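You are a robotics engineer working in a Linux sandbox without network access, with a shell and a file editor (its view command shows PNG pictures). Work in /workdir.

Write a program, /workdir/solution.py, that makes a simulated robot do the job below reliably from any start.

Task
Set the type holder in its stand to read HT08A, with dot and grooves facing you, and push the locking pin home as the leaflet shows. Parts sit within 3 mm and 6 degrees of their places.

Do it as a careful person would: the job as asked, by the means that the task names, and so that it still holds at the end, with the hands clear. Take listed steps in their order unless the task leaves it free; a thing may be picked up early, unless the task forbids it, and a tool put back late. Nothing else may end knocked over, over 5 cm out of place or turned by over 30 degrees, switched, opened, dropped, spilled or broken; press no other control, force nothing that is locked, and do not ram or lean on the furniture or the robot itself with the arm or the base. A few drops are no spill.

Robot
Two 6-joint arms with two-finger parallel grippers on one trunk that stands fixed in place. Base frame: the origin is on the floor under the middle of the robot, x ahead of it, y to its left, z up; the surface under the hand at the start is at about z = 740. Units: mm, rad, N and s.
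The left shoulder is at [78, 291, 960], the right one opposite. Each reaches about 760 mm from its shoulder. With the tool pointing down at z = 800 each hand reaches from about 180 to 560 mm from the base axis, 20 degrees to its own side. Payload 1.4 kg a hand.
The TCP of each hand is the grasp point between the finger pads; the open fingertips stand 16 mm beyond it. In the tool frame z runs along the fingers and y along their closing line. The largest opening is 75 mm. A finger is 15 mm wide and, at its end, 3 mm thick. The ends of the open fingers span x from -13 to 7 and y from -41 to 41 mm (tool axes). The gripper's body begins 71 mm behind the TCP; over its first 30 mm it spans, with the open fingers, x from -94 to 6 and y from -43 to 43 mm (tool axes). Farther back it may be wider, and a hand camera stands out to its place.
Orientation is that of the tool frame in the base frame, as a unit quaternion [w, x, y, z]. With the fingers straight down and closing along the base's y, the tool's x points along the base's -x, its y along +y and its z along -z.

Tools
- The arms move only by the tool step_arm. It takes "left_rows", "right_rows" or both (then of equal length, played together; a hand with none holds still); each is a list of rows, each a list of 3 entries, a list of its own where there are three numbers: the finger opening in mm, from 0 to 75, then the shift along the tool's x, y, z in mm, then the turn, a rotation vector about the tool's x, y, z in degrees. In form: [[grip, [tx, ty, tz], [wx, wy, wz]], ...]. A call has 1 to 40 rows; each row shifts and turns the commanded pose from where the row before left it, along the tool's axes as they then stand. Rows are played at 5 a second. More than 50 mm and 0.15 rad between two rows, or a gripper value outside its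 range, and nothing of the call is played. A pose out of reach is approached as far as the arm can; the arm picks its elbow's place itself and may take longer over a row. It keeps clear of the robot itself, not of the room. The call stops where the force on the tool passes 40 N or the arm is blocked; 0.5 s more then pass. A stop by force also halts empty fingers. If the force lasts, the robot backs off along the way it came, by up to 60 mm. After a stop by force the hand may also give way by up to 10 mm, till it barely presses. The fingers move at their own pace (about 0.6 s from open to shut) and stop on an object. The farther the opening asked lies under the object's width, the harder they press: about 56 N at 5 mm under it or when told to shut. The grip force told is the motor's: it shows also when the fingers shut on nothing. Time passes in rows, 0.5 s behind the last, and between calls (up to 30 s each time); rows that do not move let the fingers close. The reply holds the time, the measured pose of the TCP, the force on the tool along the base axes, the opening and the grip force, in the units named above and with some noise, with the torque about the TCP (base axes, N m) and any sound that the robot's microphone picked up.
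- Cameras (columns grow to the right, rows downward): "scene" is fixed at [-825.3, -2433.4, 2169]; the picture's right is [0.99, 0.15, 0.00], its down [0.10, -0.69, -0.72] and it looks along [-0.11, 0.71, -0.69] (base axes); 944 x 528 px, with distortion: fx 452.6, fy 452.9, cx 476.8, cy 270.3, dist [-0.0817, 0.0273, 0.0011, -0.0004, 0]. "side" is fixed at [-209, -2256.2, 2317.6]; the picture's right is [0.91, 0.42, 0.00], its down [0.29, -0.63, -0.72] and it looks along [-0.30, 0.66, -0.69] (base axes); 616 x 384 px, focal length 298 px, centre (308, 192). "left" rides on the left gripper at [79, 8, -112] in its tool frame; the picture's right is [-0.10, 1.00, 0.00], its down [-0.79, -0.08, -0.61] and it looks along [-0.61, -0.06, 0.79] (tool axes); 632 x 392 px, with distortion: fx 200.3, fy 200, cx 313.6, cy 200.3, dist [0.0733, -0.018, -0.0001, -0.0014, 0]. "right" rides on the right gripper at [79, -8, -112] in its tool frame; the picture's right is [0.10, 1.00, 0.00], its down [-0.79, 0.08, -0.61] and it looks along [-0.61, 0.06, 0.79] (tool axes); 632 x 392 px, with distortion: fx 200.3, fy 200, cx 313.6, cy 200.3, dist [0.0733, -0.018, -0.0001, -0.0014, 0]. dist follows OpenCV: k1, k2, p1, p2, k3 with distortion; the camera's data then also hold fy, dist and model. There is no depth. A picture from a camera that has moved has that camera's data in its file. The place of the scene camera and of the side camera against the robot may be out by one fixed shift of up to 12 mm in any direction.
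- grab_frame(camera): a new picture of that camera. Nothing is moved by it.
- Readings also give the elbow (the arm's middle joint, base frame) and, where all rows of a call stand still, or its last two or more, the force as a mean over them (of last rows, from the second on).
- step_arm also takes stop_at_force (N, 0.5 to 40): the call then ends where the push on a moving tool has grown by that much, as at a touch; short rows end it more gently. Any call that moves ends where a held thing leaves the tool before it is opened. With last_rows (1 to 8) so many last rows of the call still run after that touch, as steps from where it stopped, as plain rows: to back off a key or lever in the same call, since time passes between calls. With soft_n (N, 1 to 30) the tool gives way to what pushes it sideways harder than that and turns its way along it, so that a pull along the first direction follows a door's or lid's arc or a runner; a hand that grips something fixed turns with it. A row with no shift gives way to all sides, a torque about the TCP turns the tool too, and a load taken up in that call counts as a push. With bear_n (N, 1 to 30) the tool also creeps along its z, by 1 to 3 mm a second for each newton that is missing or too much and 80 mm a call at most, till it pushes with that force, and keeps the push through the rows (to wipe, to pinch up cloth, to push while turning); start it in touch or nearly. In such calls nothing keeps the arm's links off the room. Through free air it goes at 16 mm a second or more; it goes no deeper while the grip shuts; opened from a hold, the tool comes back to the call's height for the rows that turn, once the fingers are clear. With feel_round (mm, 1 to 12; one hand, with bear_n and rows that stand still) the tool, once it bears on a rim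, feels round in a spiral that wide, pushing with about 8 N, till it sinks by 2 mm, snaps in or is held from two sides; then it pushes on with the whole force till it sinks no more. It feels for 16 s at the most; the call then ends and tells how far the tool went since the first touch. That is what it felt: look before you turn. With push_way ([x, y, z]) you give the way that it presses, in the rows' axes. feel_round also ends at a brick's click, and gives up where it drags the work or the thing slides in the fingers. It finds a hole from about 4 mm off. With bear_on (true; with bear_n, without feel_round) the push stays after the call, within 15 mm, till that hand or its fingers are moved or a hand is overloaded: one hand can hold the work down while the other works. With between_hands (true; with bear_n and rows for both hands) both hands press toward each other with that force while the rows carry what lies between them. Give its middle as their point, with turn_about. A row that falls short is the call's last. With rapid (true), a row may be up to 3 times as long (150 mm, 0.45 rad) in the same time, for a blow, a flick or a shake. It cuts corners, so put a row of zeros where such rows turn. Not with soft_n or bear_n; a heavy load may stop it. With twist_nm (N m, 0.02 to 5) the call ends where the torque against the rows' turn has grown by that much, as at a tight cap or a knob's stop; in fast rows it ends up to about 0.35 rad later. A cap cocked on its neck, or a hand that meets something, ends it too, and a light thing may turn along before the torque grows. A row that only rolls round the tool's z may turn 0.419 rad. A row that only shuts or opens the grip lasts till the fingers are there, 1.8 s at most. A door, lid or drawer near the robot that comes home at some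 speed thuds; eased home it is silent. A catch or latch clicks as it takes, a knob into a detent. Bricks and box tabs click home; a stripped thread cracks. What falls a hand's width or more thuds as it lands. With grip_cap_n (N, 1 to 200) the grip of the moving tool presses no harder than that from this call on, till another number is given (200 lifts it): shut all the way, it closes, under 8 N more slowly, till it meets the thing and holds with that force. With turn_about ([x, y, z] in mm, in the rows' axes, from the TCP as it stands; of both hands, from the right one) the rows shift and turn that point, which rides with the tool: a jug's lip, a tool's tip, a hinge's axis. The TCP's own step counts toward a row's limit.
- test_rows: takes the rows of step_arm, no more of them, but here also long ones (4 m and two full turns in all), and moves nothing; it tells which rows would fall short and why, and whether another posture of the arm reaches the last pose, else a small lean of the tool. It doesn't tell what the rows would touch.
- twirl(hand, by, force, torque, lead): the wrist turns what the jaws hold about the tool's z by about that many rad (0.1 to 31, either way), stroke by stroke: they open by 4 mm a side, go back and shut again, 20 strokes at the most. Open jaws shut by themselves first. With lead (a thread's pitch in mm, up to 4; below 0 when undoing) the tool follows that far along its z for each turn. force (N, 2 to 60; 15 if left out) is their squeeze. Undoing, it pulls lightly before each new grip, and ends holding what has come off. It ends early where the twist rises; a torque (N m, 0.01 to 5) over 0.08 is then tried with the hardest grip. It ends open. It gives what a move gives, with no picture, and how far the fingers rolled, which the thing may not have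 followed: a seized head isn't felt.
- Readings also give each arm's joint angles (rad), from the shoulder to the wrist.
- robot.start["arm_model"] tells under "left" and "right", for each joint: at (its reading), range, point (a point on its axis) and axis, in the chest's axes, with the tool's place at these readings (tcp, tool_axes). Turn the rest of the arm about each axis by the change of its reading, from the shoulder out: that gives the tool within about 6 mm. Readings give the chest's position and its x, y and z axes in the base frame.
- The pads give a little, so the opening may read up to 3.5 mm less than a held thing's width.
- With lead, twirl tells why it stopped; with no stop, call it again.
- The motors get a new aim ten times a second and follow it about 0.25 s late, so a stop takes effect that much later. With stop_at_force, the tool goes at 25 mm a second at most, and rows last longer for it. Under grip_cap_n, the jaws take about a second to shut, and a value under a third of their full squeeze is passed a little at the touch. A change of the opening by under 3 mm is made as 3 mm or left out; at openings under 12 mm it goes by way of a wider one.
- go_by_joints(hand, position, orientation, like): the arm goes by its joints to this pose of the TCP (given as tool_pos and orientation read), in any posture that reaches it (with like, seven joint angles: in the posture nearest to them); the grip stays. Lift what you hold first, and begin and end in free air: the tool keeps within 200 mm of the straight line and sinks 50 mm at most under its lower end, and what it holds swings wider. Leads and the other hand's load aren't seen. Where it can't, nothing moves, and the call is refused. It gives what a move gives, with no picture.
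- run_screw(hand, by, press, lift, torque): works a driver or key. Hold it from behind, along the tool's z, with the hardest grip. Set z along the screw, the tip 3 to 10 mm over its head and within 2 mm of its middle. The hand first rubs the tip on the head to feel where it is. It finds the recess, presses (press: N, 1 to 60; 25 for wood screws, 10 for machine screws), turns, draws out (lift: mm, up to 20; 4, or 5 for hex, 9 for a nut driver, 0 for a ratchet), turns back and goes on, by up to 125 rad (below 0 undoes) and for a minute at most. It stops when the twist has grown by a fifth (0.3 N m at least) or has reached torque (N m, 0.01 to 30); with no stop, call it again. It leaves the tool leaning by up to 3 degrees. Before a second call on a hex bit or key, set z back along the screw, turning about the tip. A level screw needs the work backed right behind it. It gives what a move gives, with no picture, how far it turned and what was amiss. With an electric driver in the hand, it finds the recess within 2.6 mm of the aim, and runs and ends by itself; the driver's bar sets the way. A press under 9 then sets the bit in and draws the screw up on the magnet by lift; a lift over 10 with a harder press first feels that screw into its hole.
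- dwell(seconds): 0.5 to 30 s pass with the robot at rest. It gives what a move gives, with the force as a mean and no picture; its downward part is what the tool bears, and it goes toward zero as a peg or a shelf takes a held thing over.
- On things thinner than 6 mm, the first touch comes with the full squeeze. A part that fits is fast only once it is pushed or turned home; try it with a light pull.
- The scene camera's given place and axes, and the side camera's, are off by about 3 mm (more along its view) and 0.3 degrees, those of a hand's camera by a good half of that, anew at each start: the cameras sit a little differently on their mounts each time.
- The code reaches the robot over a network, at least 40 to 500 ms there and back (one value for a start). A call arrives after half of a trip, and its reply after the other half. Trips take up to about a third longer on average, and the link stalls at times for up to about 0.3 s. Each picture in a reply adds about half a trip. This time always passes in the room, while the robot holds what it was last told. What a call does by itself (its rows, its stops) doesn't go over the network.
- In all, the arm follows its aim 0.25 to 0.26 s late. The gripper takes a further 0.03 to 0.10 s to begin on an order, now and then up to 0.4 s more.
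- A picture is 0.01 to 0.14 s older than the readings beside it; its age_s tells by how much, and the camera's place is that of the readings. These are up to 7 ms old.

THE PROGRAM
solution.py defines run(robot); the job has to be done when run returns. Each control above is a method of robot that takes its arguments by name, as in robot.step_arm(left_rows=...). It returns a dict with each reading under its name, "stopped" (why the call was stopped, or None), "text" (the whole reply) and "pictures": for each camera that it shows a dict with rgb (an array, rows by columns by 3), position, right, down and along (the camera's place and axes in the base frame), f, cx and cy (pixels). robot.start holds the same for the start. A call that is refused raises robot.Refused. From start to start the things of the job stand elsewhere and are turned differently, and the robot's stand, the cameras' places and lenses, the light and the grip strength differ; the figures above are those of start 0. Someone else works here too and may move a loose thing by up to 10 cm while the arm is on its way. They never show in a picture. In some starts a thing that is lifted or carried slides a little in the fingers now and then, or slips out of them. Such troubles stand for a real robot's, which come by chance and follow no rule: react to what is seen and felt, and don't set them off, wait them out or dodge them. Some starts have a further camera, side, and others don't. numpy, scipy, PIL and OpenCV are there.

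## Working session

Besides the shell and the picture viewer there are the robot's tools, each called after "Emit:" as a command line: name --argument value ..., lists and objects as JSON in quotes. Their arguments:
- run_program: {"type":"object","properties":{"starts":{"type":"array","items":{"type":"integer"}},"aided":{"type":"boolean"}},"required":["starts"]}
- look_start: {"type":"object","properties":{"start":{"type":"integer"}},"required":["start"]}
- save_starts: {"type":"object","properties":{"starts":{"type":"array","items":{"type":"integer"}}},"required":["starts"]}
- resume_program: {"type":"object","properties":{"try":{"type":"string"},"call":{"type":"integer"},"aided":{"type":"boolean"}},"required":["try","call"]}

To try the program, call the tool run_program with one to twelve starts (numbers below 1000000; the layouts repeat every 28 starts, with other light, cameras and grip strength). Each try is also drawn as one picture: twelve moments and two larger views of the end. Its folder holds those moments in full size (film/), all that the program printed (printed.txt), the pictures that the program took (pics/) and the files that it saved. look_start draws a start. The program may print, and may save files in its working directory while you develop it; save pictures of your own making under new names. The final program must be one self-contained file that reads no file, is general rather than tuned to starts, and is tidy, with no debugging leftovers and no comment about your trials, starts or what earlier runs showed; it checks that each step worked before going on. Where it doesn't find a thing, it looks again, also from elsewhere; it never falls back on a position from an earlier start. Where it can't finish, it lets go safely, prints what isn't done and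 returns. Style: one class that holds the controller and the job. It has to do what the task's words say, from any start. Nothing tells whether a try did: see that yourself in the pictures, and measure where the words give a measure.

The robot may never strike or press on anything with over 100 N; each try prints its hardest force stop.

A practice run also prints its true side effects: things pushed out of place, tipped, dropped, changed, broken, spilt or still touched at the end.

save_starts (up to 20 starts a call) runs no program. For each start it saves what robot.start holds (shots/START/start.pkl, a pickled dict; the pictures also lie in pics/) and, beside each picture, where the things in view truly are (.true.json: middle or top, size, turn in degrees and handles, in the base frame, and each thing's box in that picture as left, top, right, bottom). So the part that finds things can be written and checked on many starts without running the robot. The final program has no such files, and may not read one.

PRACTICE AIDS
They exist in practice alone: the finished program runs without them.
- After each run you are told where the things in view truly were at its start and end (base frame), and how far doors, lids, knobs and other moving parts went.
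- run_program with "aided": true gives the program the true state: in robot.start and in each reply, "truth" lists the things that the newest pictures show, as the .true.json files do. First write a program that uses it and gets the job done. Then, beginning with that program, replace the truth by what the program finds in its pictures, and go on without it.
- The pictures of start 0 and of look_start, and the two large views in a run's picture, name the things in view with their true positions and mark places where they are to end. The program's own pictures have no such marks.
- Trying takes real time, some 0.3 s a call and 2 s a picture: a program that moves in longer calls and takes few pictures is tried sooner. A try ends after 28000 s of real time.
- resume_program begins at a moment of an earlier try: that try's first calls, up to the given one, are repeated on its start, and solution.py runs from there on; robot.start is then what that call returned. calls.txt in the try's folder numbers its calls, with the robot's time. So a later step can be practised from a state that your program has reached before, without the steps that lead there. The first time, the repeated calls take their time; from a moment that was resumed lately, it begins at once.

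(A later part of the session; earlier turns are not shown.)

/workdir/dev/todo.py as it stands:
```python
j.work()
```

```bash
cd /workdir && cat src/n_find.py src/p_plan.py
```

```text
    # ------------------------------------------------------------ looking

    def look_at(self, hand, points, liking, reach=(175, 215, 270, 330, 400)):
        """A picture of the points from the free place whose line of sight is liked best, or None."""
        arm, points, here = self.arms[hand], np.array(points), self.tool(hand)
        targets = apply(arm.mount, (np.array(reach)[:, None, None] * SIGHTS).reshape(-1, 3))
        poses = (shift(*points.mean(axis=0)) @ OUTLOOKS[:, None] @ shift(*-targets.T)).reshape(-1, 4, 4)
        poses = np.concatenate([[here], poses[solve_joints(arm, poses)[1] > 0.12]])
        sights = (poses @ arm.mount)[:, :3, 3] - points.mean(axis=0)
        merits = (liking(unit(sights)) - np.maximum(norm(sights), reach[0]) / 700 - angle_between(poses, here) / 1500
                  - norm(poses[:, :3, 3] - here[:3, 3]) / 4000 + 0.1 * (np.arange(len(poses)) == 0))
        order, tried = np.argsort(-merits), 0
        things = [thing for thing in self.others() if box_distance(apply(inv(thing.pose), points), thing.shape.boxes).min() > 0]
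        for some in np.array_split(order, len(order) // 60 + 1):
            for i in some[(self.clearance(hand, poses[some]) > 18) & (self.arm_gap(hand, poses[some]) > 33)]:
                view = Record(lens=arm.lens, pose=poses[i] @ true_mount(arm))
                view.clear = erode(self.clear_pixels(hand, view), 9)
                ray = points.mean(axis=0) + np.outer(np.arange(25, 150, 5), unit(sights[i]))
                if in_sight(view, points, things).all() and (self.room is None or room_distance(self.room, ray).min() > 0):
                    if i == 0 or self.travel(hand, poses[i]):
                        return self.look(hand)
                    tried += 1
                    if tried > 3:
                        return None
        return None

    def look_from(self, points, direction, reach=(175, 215, 270)):
        """A picture of the points from about this direction, by the free hand that is better placed."""
        middle, free = np.mean(points, axis=0), [hand for hand in HANDS if not self.arms[hand].held]

        def nearest_sight(hand):
            arm = self.arms[hand]
            poses = shift(*middle) @ OUTLOOKS @ shift(*-apply(arm.mount, reach[0] * EZ))
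            sights = unit((poses @ arm.mount)[:, :3, 3] - middle) @ direction
            return np.max(sights * (solve_joints(arm, poses)[1] > 0.12)) - norm(self.tool(hand)[:3, 3] - middle) / 4000

        for hand in sorted(free, key=nearest_sight, reverse=True):
            other = other_hand(hand)
            if other in free and norm(self.tool(other)[:2, 3] - middle[:2]) < 250:
                self.travel(other, PARKED[other][0])
            view = self.look_at(hand, points, lambda sights: 2 * sights @ direction, reach)
            if view:
                return view
        return None

    def look_round(self, point, count=6):
        """Pictures of a place and its surroundings from all sides."""
        point = np.r_[point[:2], TABLE + 45]
        views = [self.look_from([point], unit([np.cos(angle), np.sin(angle), 1.1 + 0.7 * (k % 2)]), (230, 270))
                 for k, angle in enumerate(np.linspace(0, 2 * np.pi, count, endpoint=False))]
        return [view for view in views if view]

    def survey(self, turn=0):
        """Pictures of the whole table from both hands."""
        views = []
        for hand in HANDS[::-1]:
            self.park(other_hand(hand))
            for k, place in enumerate(SURVEY[hand]):
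                pose = leaning(*place) @ rz(turn)
                q, margin = solve_joints(self.arms[hand], pose)
                if margin > 0.03 and self.travel(hand, pose):
                    self.follow(hand, [tool_pose(self.arms[hand], q + NUDGES[k % 8])], hold=1)
                    views.append(self.look(hand))
        return views

    def calibrate(self, views):
        for hand, arm in self.arms.items():
            own = [view for view in views if view.hand == hand]
            arm.hue = table_hue(own)
            for view in own:
                mark_table(view, arm.hue)
        for reach, cell, sigma, step in ((16, 3, 5, 16), (8, 1.5, 1.5, 28), (4, 1.2, 0.7, 24)):
            adjust_errors(self.arms, views, match_table(views, reach, cell, step), sigma)
        for arm in self.arms.values():
            arm.masks, arm.limits = {}, arm.limits + arm.errors[:6, None]
        self.table = table_map(views)

    # ------------------------------------------------------------ finding things

    def take_stock(self):
        """Calibrates the arms, finds the stand and the parts, and maps what else is on the table."""
        views = self.survey()
        self.calibrate(views)
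        for turn in (20, -20, None):
            solid, extent = hull(vote(views))
            self.stand = find_fixture(STAND, views, solid, extent, 25)
            if self.stand and self.stand.agreement > 0.4:
                break
            if turn is None:
                raise Trouble("the stand isn't found")
            views = views[::2] + self.survey(turn)
        self.things, self.fixed = [self.stand], [self.stand]
        self.area = extent & (COLUMNS[..., 1] > self.stand.pose[1, 3] - 330)
        for shape, name in ((TYPE_BLOCK, None), (HOLDER, "holder"), (HOLDER_BLOCK, None), (PIN, "pin"), (TYPE, "type")):
            if name:
                self.search(shape, views, self.area)
            else:
                block = find_fixture(shape, views, solid, self.area, 45, self.things)
                self.things += [block] if block and block.agreement > 0.4 else []
        self.room = map_room(views, self.things, self.stand)

    def search(self, shape, views, area):
        """Looks in pictures for parts of a shape and takes note of those that show well."""
        known = self.others()
        votes = vote(views, [thing for thing in known if thing.shape is TYPE])
        if shape is TYPE:
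            found, least = find_types(views, votes, area[..., None], known), 0.6
        elif shape is HOLDER:
            found, least = find_holder(views, hull(votes)[0], area, known), 0.44
        else:
            found, least = find_pin(views, votes, area, known), 0.36
        for thing in found:
            resting = shape is not PIN and come_to_rest(thing, views, known)
            likely = thing.agreement > (0.47 if resting and shape is TYPE and thing.pose[2, 3] < TABLE + 65 else least)
            if thing.evidence > READABLE or likely and (shape is not TYPE or abs(sunk(thing, known)) < 4):
                self.things.append(thing)
                self.enrol(thing)
        if self.room:
            clear_room(self.room, [thing for thing in found if thing in self.things and thing.sure])

    def enrol(self, thing):
        """Files a part under its name, in place of any earlier sighting."""
        self.parts = {name: part for name, part in self.parts.items() if part is not thing}
        if thing.shape is not TYPE or thing.evidence > READABLE:
            earlier = self.parts.get(thing.name, thing)
            if earlier is not thing and earlier not in self.fixed:
                self.forget(earlier)
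            self.parts.setdefault(thing.name, thing)

    def forget(self, thing):
        self.things = [other for other in self.things if other is not thing]
        self.parts = {name: part for name, part in self.parts.items() if part is not thing}

    def inspect(self, thing):
        """Looks at a part from more sides until it is sure what it is and which way it faces."""
        def sides():
            for normal in np.array([EZ, -EZ, -EY, EY, EX, -EX] if thing.shape is TYPE else [-EY, EY]) @ thing.pose[:3, :3].T:
                yield normal, 0
            for swing in (-25, 25) if thing.evidence > 5 else ():
                for normal in np.array([EZ, -EY]) @ thing.pose[:3, :3].T:
                    yield normal, swing

        views, agreements, others, thing.inspected = [], [], self.others(thing), True
        for normal, swing in sides():
            if thing.sure or normal[2] < -0.6:
                continue
            rim = np.max(thing.shape.boxes[0] @ thing.pose[:3, :3].T @ normal)
            view = self.look_from([thing.pose[:3, 3] + (rim + 1) * normal], apply(rz(swing), unit(normal + 0.6 * EZ)),
                                  (150, 180, 220))
            if view is None:
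                continue
            shown = as_shown(thing, view, others)
            views, agreements = views + [view], agreements + [shown.agreement] * int(shown.samples > 35)
            if len(agreements) > 2 and np.mean(sorted(agreements)[-2:]) < 0.42:
                self.lose(thing)
                return False
            if thing.shape is TYPE:
                read_type(thing, read_view(view, shown.pose, others), others)
                self.enrol(thing)
            else:
                turn_to_dot(thing, views, others)
        return thing.sure

    # ------------------------------------------------------------ planning

    def effort(self, hand, tools, lift=35, held=False):
        """A quick guess of how awkward it is to come down to each tool pose; inf where it can't be done.

        Here and below, a grip that is held and measured needs less to spare than one that is only planned."""
        tilt, held = np.degrees(np.arccos(np.clip(-tools[:, 2, 2], -1, 1))), np.broadcast_to(held, len(tools))
        costs, some = np.full(len(tools), np.inf), np.flatnonzero(tilt < 62 + 6 * held)
        corners = apply(shift(z=2 * held[some]) @ tools[some], HAND_CORNERS)
        some = some[np.all((corners[..., 2] - CORNER_ROOM > TABLE - 1) & (corners[..., 1] < self.room.wall - 12), axis=1)]
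        margin = solve_joints(self.arms[hand], np.array([tools[some], shift(z=lift) @ tools[some]]))[1].min(axis=0)
        margin = np.maximum(margin + 0.05 * held[some], 0.08)
        costs[some] = np.where(margin > 0.08, (tilt[some] / 35) ** 2 + (0.2 / margin) ** 2, np.inf)
        failures = sum(alike(tools, failed) for side, failed in self.failures if side == hand)
        across = np.maximum(tools[:, 1, 3] * (1 if hand == "right" else -1) - 150, 0) / 40
        return costs + across + 2.0 * failures ** 2

    def access(self, hand, thing, pose, grasps, skews=np.zeros(3), held=False, barred=np.inf):
        """The cost of each grasp of a thing at a pose, and the opening to come with."""
        tools, widths, held = askew(pose @ grasps, skews), span(thing.shape, grasps), np.broadcast_to(held, len(grasps))
        yaw, lean, _ = np.abs(skews).T
        efforts = self.effort(hand, tools, held=held) + 0.125 * yaw + 0.2 * lean
        efforts[(yaw + lean > 0) & (widths > ENDWISE)] = np.inf
        widths = widths + 3 * np.round((yaw * (0.26 + 0.02 * widths) + 0.15 * lean) / 3)
        costs, openings = np.full(len(grasps), np.inf), np.zeros(len(grasps))
        for width, (play, price) in product(np.unique(widths[np.isfinite(efforts)]), ((16, 0), (8, 1.5))):
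            opening = round(min(width + play, 75))
            some = np.flatnonzero((widths == width) & (costs > efforts + price + 1))
            way = moved(tools[some], np.array([0, 12, 30])[:, None, None] * way_up(tools[some])).reshape(-1, 4, 4)
            room = self.clearance(hand, way, opening, apart=[thing])
            if thing.shape is HOLDER:
                room[box_distance(apply(inv(pose) @ way, hand_points(opening)[0][::3]), HOLDER.boxes).min(axis=1) < 3] = -9
            cost = efforts[some] + price + crowding(room.reshape(3, -1).min(axis=0) + 2 * held[some], barred)
            openings[some[cost < costs[some]]] = opening
            costs[some] = np.minimum(costs[some], cost)
        return costs, openings

    def skewed_access(self, hand, thing, rounds):
        """As access, with the best skew for each grasp that so many rounds of a random search find."""
        grasps, random = thing.shape.grasps, np.random.default_rng(len(self.failures))
        stubby = span(thing.shape, grasps) > (5 if thing.shape is PIN or thing.shape is TYPE and thing.pose[2, 2] > 0.7 else 99)
        limits = np.minimum(SKEW, np.where(stubby, JAMMING, 90)[:, None])
        costs, openings, skews = np.full(len(grasps), np.inf), np.zeros(len(grasps)), np.zeros((len(grasps), 3))
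        for k in range(rounds + 1):
            some = np.arange(len(grasps)) if k < 5 else np.argsort(costs + thing.shape.costs)[:20].repeat(8)
            tries = limits[some] * random.uniform(-1, 1, (len(some), 3)) * (k > 0)
            tries = tries if k < 5 else np.clip(skews[some] + 0.75 ** (k - 2) * tries, -limits[some], limits[some])
            for i, skew, cost, opening in zip(some, tries, *self.access(hand, thing, thing.pose, grasps[some], tries, barred=99)):
                if cost < costs[i]:
                    costs[i], openings[i], skews[i] = cost, opening, skew
        return np.where(costs < 99, costs, np.inf), openings, skews

    def seating(self, hand, thing, seat, grasps, held=False):
        """The cost of seating a part with each grasp."""
        if hand not in seat.hands:
            return np.full(len(grasps), np.inf)
        stages = [seat_pose(seat, seat.hover, 0, seat.lean), seat_pose(seat, -1, 0, seat.lean), seat_pose(seat, 2),
                  seat_pose(seat, -seat.least), seat_pose(seat, -seat.depth)]
        costs = seat.cost + np.max([self.effort(hand, stage @ grasps, 0, held) for stage in stages[:-1]], axis=0)
        costs[span(thing.shape, grasps) != thing.shape.size[1]] = np.inf
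        some = np.flatnonzero(np.isfinite(costs))
        room = [self.clearance(hand, stage @ grasps[some], thing.shape.size[1] + 4, apart=[thing]) for stage in stages]
        costs[some] += crowding(np.min(room[:-1], axis=0) + 1.5 * np.broadcast_to(held, len(grasps))[some])
        costs[some] += room[-1] < 1.5
        return costs

    def table_room(self, P, thing):
        """How far the spots under points are from the table's rim and from all that stands on it but the thing."""
        return at_voxels(self.room.table[..., None], P) * self.distance(P * [1, 1, 0] + (TABLE + 7) * EZ, [thing])

    def open_places(self, thing):
        """Frames on open parts of the table, and the cost of taking a part to each."""
        spots, radii = lattice(range(240, 600, 20), range(-200, 400, 20), [TABLE]), np.arange(0, 105, 8)
        free = np.all(self.table_room(spots[:, None, None] + radii[:, None, None] * SPOKES, thing) > 6, axis=2)
        free = radii[np.cumprod(free, axis=1).sum(axis=1) - 1] * free[:, 0]
        to_stand = norm(spots - self.stand.pose[:3, 3])
        costs = (120 / (free + 1.0) + norm(spots - thing.pose[:3, 3]) / 400 + to_stand / 600
                 + 9 * (free < min(thing.shape.reach, 30) + 10) + 9 * (to_stand < 110))
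        places = distinct(shift(*spots.T), -costs, 10, np.zeros((1, 3)), 60)
        return places, costs[cKDTree(spots).query(places[:, :3, 3])[1]]

    def resting_places(self, thing):
        """Poses in which a part could stand on open parts of the table, and their costs."""
        rests = [(place @ rz(yaw) @ rest, near + cost * (1 if thing.sure else 5))
                 for place, near in zip(*self.open_places(thing)) if near < 9
                 for rest, cost in thing.shape.rests for yaw in range(0, 360, 45)]
        poses, costs = np.array([pose for pose, _ in rests]).reshape(-1, 4, 4), np.array([cost for _, cost in rests])
        P = apply(poses, thing.shape.skin[::4])
        costs += sum(3.0 * alike(poses, rest) for name, rest in self.rested if name == thing.name)
        fits = np.all(self.table_room(P[:, :, None] + 14 * SPOKES[::4], thing) > 6, axis=(1, 2))
        return poses[fits], costs[fits]

    def plan(self, thing, seats, only, rounds):
        """The next carry of a part: to its "seat", else to a "rest" where it can be gripped anew. None if there is no way.

        Without seats any rest will do, and if there is none the part is to be laid down anyhow."""
        grasps, weak, bearer = thing.shape.grasps, thing.shape.costs, self.holding(thing)
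        if bearer:
            grasps, weak = np.concatenate([grasps, [inv(thing.grip)]]), np.r_[weak, np.inf]
            start, openings, skews = np.full((3, 2, len(grasps)), np.inf)
            start[HANDS.index(bearer), -1] = 0
        else:
            start, openings, skews = map(np.array, zip(*[self.skewed_access(hand, thing, rounds) for hand in HANDS]))
            start += weak
        if not np.isfinite(start).any():
            return None

        def carry(costs, **goal):
            side, k = np.unravel_index(costs.argmin(), costs.shape)[-2:]
            return Record(hand=HANDS[side], grasp=grasps[k], opening=openings[side, k], skew=skews[side, k],
                          cost=costs.min(), **goal)

        direct, finish, held = None, None, np.isinf(weak)
        if seats:
            ways = np.array([[self.seating(hand, thing, seat, grasps, held) for hand in HANDS] for seat in seats])
            finish, k = ways.min(axis=0), np.min(start + ways, axis=(1, 2)).argmin()
            if only != "rest" and np.isfinite(start + ways[k]).any():
                direct = carry(start + ways[k], seat=seats[k])
            if only == "seat" or direct and direct.cost < finish.min() + REGRASP:
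                return direct
        rests, prices = self.resting_places(thing)
        efforts = np.array([[self.effort(hand, rest @ grasps, held=held) for hand in HANDS] for rest in rests]) + crowding(16)
        checked = np.zeros(len(rests), bool)
        while len(rests):
            doubts = np.where(checked, 0, 0.3 * checked.sum() if checked.sum() < 48 else np.inf)
            costs, chain = cheapest_chain(start, efforts, prices + doubts, weak, finish)
            if not costs.min() < (direct.cost if direct else np.inf):
                break
            if checked[chain].all():
                return carry(costs, seat=None, rest=rests[chain[0]])
            k = chain[checked[chain].argmin()]
            efforts[k], checked[k] = [self.access(hand, thing, rests[k], grasps, held=held)[0] for hand in HANDS], True
        return direct if seats else carry(start + 99, seat=None, rest=None)
```

```bash
cd /workdir && cp -r src /tmp/src_before_tidy && grep -n "rays\|at_height\|\.matches\|view\.tool\|v\.tool" dev/dbg.py dev/exp.py | cut -c1-160; awk 'length>120{print FILENAME":"FNR": "length}' src/*.py
```

```text
dev/exp.py:39:        finally: s.shot('place',[X.seen],[T]); s.say('  place',f'm{X.seen.matches}',f1(twist_between(X.seen.reckoned@inv(s.arms[hand].mount),X.see
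dev/exp.py:51:        s.say('  grip',f'w{s.opening(hand)} a{T.agreement:.2f}','anch',*[f'{getattr(v,"agreement",0):.2f}/{v.matches}' for v in X.V],'slip',f1(twi
src/b_cam.py:86: 124
src/b_cam.py:140: 126
src/e_room.py:168: 121
src/e_room.py:246: 123
src/f_read.py:105: 124
src/f_read.py:114: 123
src/f_read.py:115: 126
src/f_read.py:128: 122
src/m_ctrl.py:69: 123
src/n_find.py:14: 128
src/n_find.py:20: 123
src/n_find.py:138: 125
src/p_plan.py:11: 122
src/p_plan.py:33: 123
src/p_plan.py:42: 128
src/p_plan.py:49: 130
src/p_plan.py:95: 123
src/p_plan.py:123: 126
src/q_job.py:5: 129
src/q_job.py:50: 123
src/q_job.py:146: 128
src/q_job.py:152: 122
src/q_job.py:251: 121
src/q_job.py:328: 121
src/q_job.py:349: 123
```

```bash
cd /workdir && cat dev/dbg.py | cut -c1-220; cat dev/drops.py | cut -c1-220; cat S L
```

```text
import sys,pickle,time,os
sys.path.insert(0,'/workdir/dev')
from sol import *
np.set_printoptions(precision=2,suppress=True,linewidth=190)
DOWN=ry(180)
class Logged:
    def __init__(s,r): s.r=r; s.start=r.start; s.log=[('start',{},r.start)]; s.Refused=r.Refused
    def __getattr__(s,n):
        def f(**kw):
            o=getattr(s.r,n)(**kw); s.log.append((n,kw,o)); return o
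        return f
    def save(s): pickle.dump(s.log,open('log.pkl','wb'))
class Fake:
    class Refused(Exception): pass
    def __init__(s,L): s.start=L[0][2]
    def grab_frame(s,camera): return s.next
def load(run):
    import glob
    d=glob.glob(f'/workdir/runs/{int(run):03d}_*')[0] if str(run).isdigit() else run
    L=pickle.load(open(d+'/log.pkl','rb'))
    if L[0][2].get('clock',0)>0: L[0]=('start',{},pickle.load(open('/workdir/shots/%d/start.pkl'%int(d.split('start')[-1]),'rb')))
    r=Fake(L); j=TypeSetter(r); j.dir=d; j.L=L
    return j
def views(j,upto=None):
    j.views=[]
    for i,(n,kw,o) in enumerate(j.L[1:],1):
        if 'clock' in o: j.note(o)
        if n=='grab_frame':
            j.robot.next=o; v=TypeSetter.look(j,kw['camera']); v.call=i; v.truth=o.get('truth'); j.views.append(v)
            if upto and len(j.views)>=upto: break
    return j.views
def showcal(j):
    for h,a in j.arms.items():
        p=a.errors; print(h,'off',np.degrees(p[:6]),'mount',p[6:9],np.degrees(p[9:12]),'sag',np.degrees(p[12:18]),'back',np.degrees(p[18:24]),'base',p[24:27],np.degrees(p[27:29]))
def grid(ims,cols=3,out='/workdir/pics/m.png'):
    ims=[np.dstack([i]*3) if i.ndim==2 else i for i in ims]
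    rows=[ims[i:i+cols] for i in range(0,len(ims),cols)]
    rows=[np.hstack([np.pad(i,((0,max(j.shape[0] for j in r)-i.shape[0]),(0,3),(0,0))) for i in r]) for r in rows if r]
    W=max(r.shape[1] for r in rows); cv2.imwrite(out,np.vstack([np.pad(r,((0,3),(0,W-r.shape[1]),(0,0))) for r in rows])[...,::-1].astype(np.uint8))
def euler(M): return Rotation.from_matrix(M[:3,:3]).as_euler('xyz',True)
def draw(v,things,size=460,pad=14,gain=1.,dots=True,centre=None,others=()):
    U=[project(v,outline(detailed(t),t.pose,v,[o for o in [*things,*others] if o is not t])[0]) for t in things]
    A=project(v,np.vstack([apply(t.pose,t.shape.skin) for t in (things if centre is None else [centre])])); A=A[A[:,0]>-900]
    if not len(A): return np.zeros((size,size,3),np.uint8)
    c=(A.min(0)+A.max(0))/2;h=(A.max(0)-A.min(0)).max()/2+pad; s=size/2/h
    W=np.array([[s,0,s*(h-c[0])],[0,s,s*(h-c[1])]]);im=cv2.warpAffine(v.rgb,W,(size,size),flags=cv2.INTER_CUBIC)
    im=np.clip(255*(im/255.*gain)**(0.8 if gain>1 else 1),0,255).astype(np.uint8)
    if dots:
      for u,col in zip(U,[(0,255,0),(255,255,0),(255,0,255),(0,255,255)]*9):
        for p in u@W[:,:2].T+W[:,2]: cv2.circle(im,tuple(int(x) for x in p*16),12,col,-1,cv2.LINE_AA,4)
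    return im
thing=sighting
def seterr(j,f='/workdir/dev/err11.pkl'):
    for h,(e,hue) in pickle.load(open(f,'rb')).items(): j.arms[h].errors=e; j.arms[h].hue=hue
    return j
def ps(M): return f'{M[:3,3]} {euler(M)}'
import glob
SETS={int(d.split('start')[-1]):d for d in sorted(glob.glob('/workdir/runs/01[789]_*')) if os.path.exists(d+'/log.pkl') and os.path.getsize(d+'/log.pkl')>1e7}
NAMES={'figure eight type':'8','figure zero type':'0','type holder':'holder','locking pin':'pin',**{f'letter {c} type':c.upper() for c in 'ahtvmx'}}
def dataset(s,fresh=False):
    j=load(SETS[s]); V=views(j); f=f'/workdir/dev/ck/cal{s}.pkl'
    if fresh or not os.path.exists(f):
        t=time.time(); j.calibrate(V)
        pickle.dump(({h:(a.errors,a.hue) for h,a in j.arms.items()},[v.scatter for v in V]),open(f,'wb'))
    E,S=pickle.load(open(f,'rb'))
    for h,(e,hue) in E.items(): j.arms[h].errors=e; j.arms[h].hue=hue
    for v,sc in zip(V,S): v.scatter=sc; place_view(j.arms[v.hand],v); mark_table(v,j.arms[v.hand].hue)
    j.T={NAMES.get(t['name'],t['name']):t for v in V for t in v.truth}
    return j,V
PAL=np.array([(0,0,60),(200,200,200),(200,120,40),(0,0,0),(255,255,0),(255,0,0),(0,140,255),(0,200,0)],np.uint8)
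def topimg(a,lo,hi,k=2.2):
    im=cv2.applyColorMap(np.clip((a[::-1,::-1]-lo)/(hi-lo)*255,0,255).astype(np.uint8),cv2.COLORMAP_TURBO)[...,::-1]
    return cv2.resize(im,None,fx=k,fy=k,interpolation=cv2.INTER_NEAREST)
def tilt(M): return np.degrees(np.arccos(np.clip(M[2,2],-1,1)))
def nearest(j,p):
    n=min(j.T,key=lambda n:norm(np.array(j.T[n]['centre'])-p)); return n,np.round(p-j.T[n]['centre'],1)
def basics(s,fresh=False):
    j,V=dataset(s); f=f'/workdir/dev/ck/bas{s}.pkl'; W=vote(V); solid,ext=hull(W)
    if fresh or not os.path.exists(f):
        st=find_fixture(STAND,V,solid,ext,25); H=find_holder(V,solid,ext,[st]); P=find_pin(V,W,ext,[st,H]); pickle.dump([t.pose for t in (st,H,P)],open(f,'wb'))
    B=[thing(sh,p) for sh,p in zip((STAND,HOLDER,PIN),pickle.load(open(f,'rb')))]
    return j,V,W,solid,ext,B

def stocked(s,fresh=False):
    f=f'/workdir/dev/ck/stock{s}.pkl'
    if fresh or not os.path.exists(f):
        j,V=dataset(s); j.survey=lambda: V; j.calibrate=lambda v: None; t=time.time(); j.take_stock(); print('stock',round(time.time()-t,1))
        del j.survey,j.calibrate,j.views,j.L; j.robot=None; j.reply={k:v for k,v in j.reply.items() if k!='pictures'}; dump(j,f)
    return undump(f)
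SHAPES=dict(TYPE=TYPE,HOLDER=HOLDER,STAND=STAND,PIN=PIN,TYPE_BLOCK=TYPE_BLOCK,HOLDER_BLOCK=HOLDER_BLOCK)
def dump(o,f):
    class P(pickle.Pickler):
        def persistent_id(s,x): return next((k for k,v in SHAPES.items() if v is x),None)
    with open(f,'wb') as h: P(h).dump(o)
def undump(f):
    class U(pickle.Unpickler):
        def persistent_load(s,k): return SHAPES[k]
    return U(open(f,'rb')).load()
def gdesc(G): return f"{G[:3,3]+PAD*G[:3,2]} x{G[:3,0].round(1)} z{G[:3,2].round(1)}"
def ckpt(s,t=None):
    F=glob.glob(f'/workdir/dev/ck/run/{s}_*.pkl'); f=max(F,key=os.path.getmtime) if t is None else max([f for f in F if abs(float(f.split('_')[-1][:-4])-t)<1],key=os.path.getmtime)
    import exp; j=undump(f); j.__class__=TypeSetter; j.__dict__.setdefault('shifted',[]); j.__dict__.setdefault('rested',[]); j.surveys=j.surveys if isinstance(j.surveys,list) else []
    for a in j.arms.values(): a.errors=np.r_[a.errors,np.zeros(30-len(a.errors))]
    return j
def why(j,T):
    for h in HANDS:
        G=T.shape.grasps; e=j.effort(h,T.pose@G); k=np.isfinite(e); out=[h,'effort',k.sum()]
        if k.any():
            t=T.pose@G[k]; P,r=j.body(h,t,round(T.shape.size[1]+8),None); d=j.distance(P,[T])-r; b=d.min(1).argmax()
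            out+=['best room',d[b].min().round(1),'at',P[b,d[b].argmin()],'room only',(room_distance(j.room,P)-r).min(1).max().round(1),'access',np.isfinite(j.access(h,T,T.pose,G)[0]).sum()]
        print(*out)
import sys; sys.path.insert(0,'/workdir/dev')
from dbg import *
from multiprocessing import Pool
def scene(s):
    F=sorted(glob.glob(f'/workdir/dev/ck/run/{s}_*.pkl'),key=os.path.getmtime,reverse=True)
    for f in F:
        try: j=ckpt(s,float(f.split('_')[-1][:-4]))
        except Exception: continue
        if len(j.fixed) in (3,4) and not any(a.held for a in j.arms.values()): return j
def drop(j,rng):
    O=j.others()
    while True:
        p=j.stand.pose[:3,3]+[rng.normal()*55,rng.normal()*55,0]; best=None
        yaw=rng.uniform(0,360); 
        for pitch in range(-45,46,3):
            R=shift(p[0],p[1],0)@rz(yaw)@rx(90+pitch)@rz(0)
            Z=np.arange(TABLE+6,TABLE+50,.5); P=apply(shift(z=Z)@R,TYPE.skin)
            d=P[...,2].min(1)-TABLE
            for o in O: d=np.minimum(d,box_distance(apply(inv(o.pose),P),o.shape.boxes).min(1))
            ok=np.flatnonzero(d>-.3)
            if len(ok) and (best is None or Z[ok[0]]<best[0]): best=Z[ok[0]],shift(z=Z[ok[0]])@R
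        if best and best[0]<TABLE+26 and room_distance(j.room,apply(best[1],TYPE.skin)).min()>0: return best[1]@rz(90*rng.integers(4))
def test(s):
    j=scene(s); rng=np.random.default_rng(s); out=[]
    for a in j.arms.values(): a.limits[2,0]=.25
    j.failures=[]
    for k in range(30):
        T=sighting(TYPE,drop(j,rng),'8'); T.sure=True; j.things.append(T); ok=None
        for sk in SK:
            if any(np.isfinite(j.access(h,T,T.pose,TYPE.grasps,sk)[0]).any() for h in HANDS): ok=sk; break
        out.append((s,ok,T.pose,inv(j.stand.pose)@T.pose)); j.things.remove(T)
    return out
SK=[(0,0)]+SKEWS[0]+SKEWS[1]
if __name__=='__main__':
    R=sum(Pool(2).map(test,[13,5,7,9,10,12,2]),[]); pickle.dump(R,open('/tmp/drops.pkl','wb'))
    from collections import Counter; print(Counter(r[1] for r in R))
    for s,ok,P,Q in R:
        if ok is None: print(s,Q[:3,3].round(),Q[:3,2].round(1))
#!/bin/bash
# summary of a run: S start [lines]
./L $1 'stock|!!|rest|NONE|False|find|inspect|end|Error' | cut -c1-${3:-125} | sed -E 's/\] x\[.*\] z\[[^]]*\]/]/' | awk '{k=$0; sub(/^\[[^]]*\]/,"",k); if(c[k]++<1) print}' | head -${2:-22}
#!/bin/bash
# L start [regex] [run]
cd /workdir; d=$(ls -d runs/${3:-}*_start$1 | tail -1); echo $d; cut -c1-175 $d/log.txt | grep -v '^ *[~^]*$' | grep -E "${2:-.}"
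```

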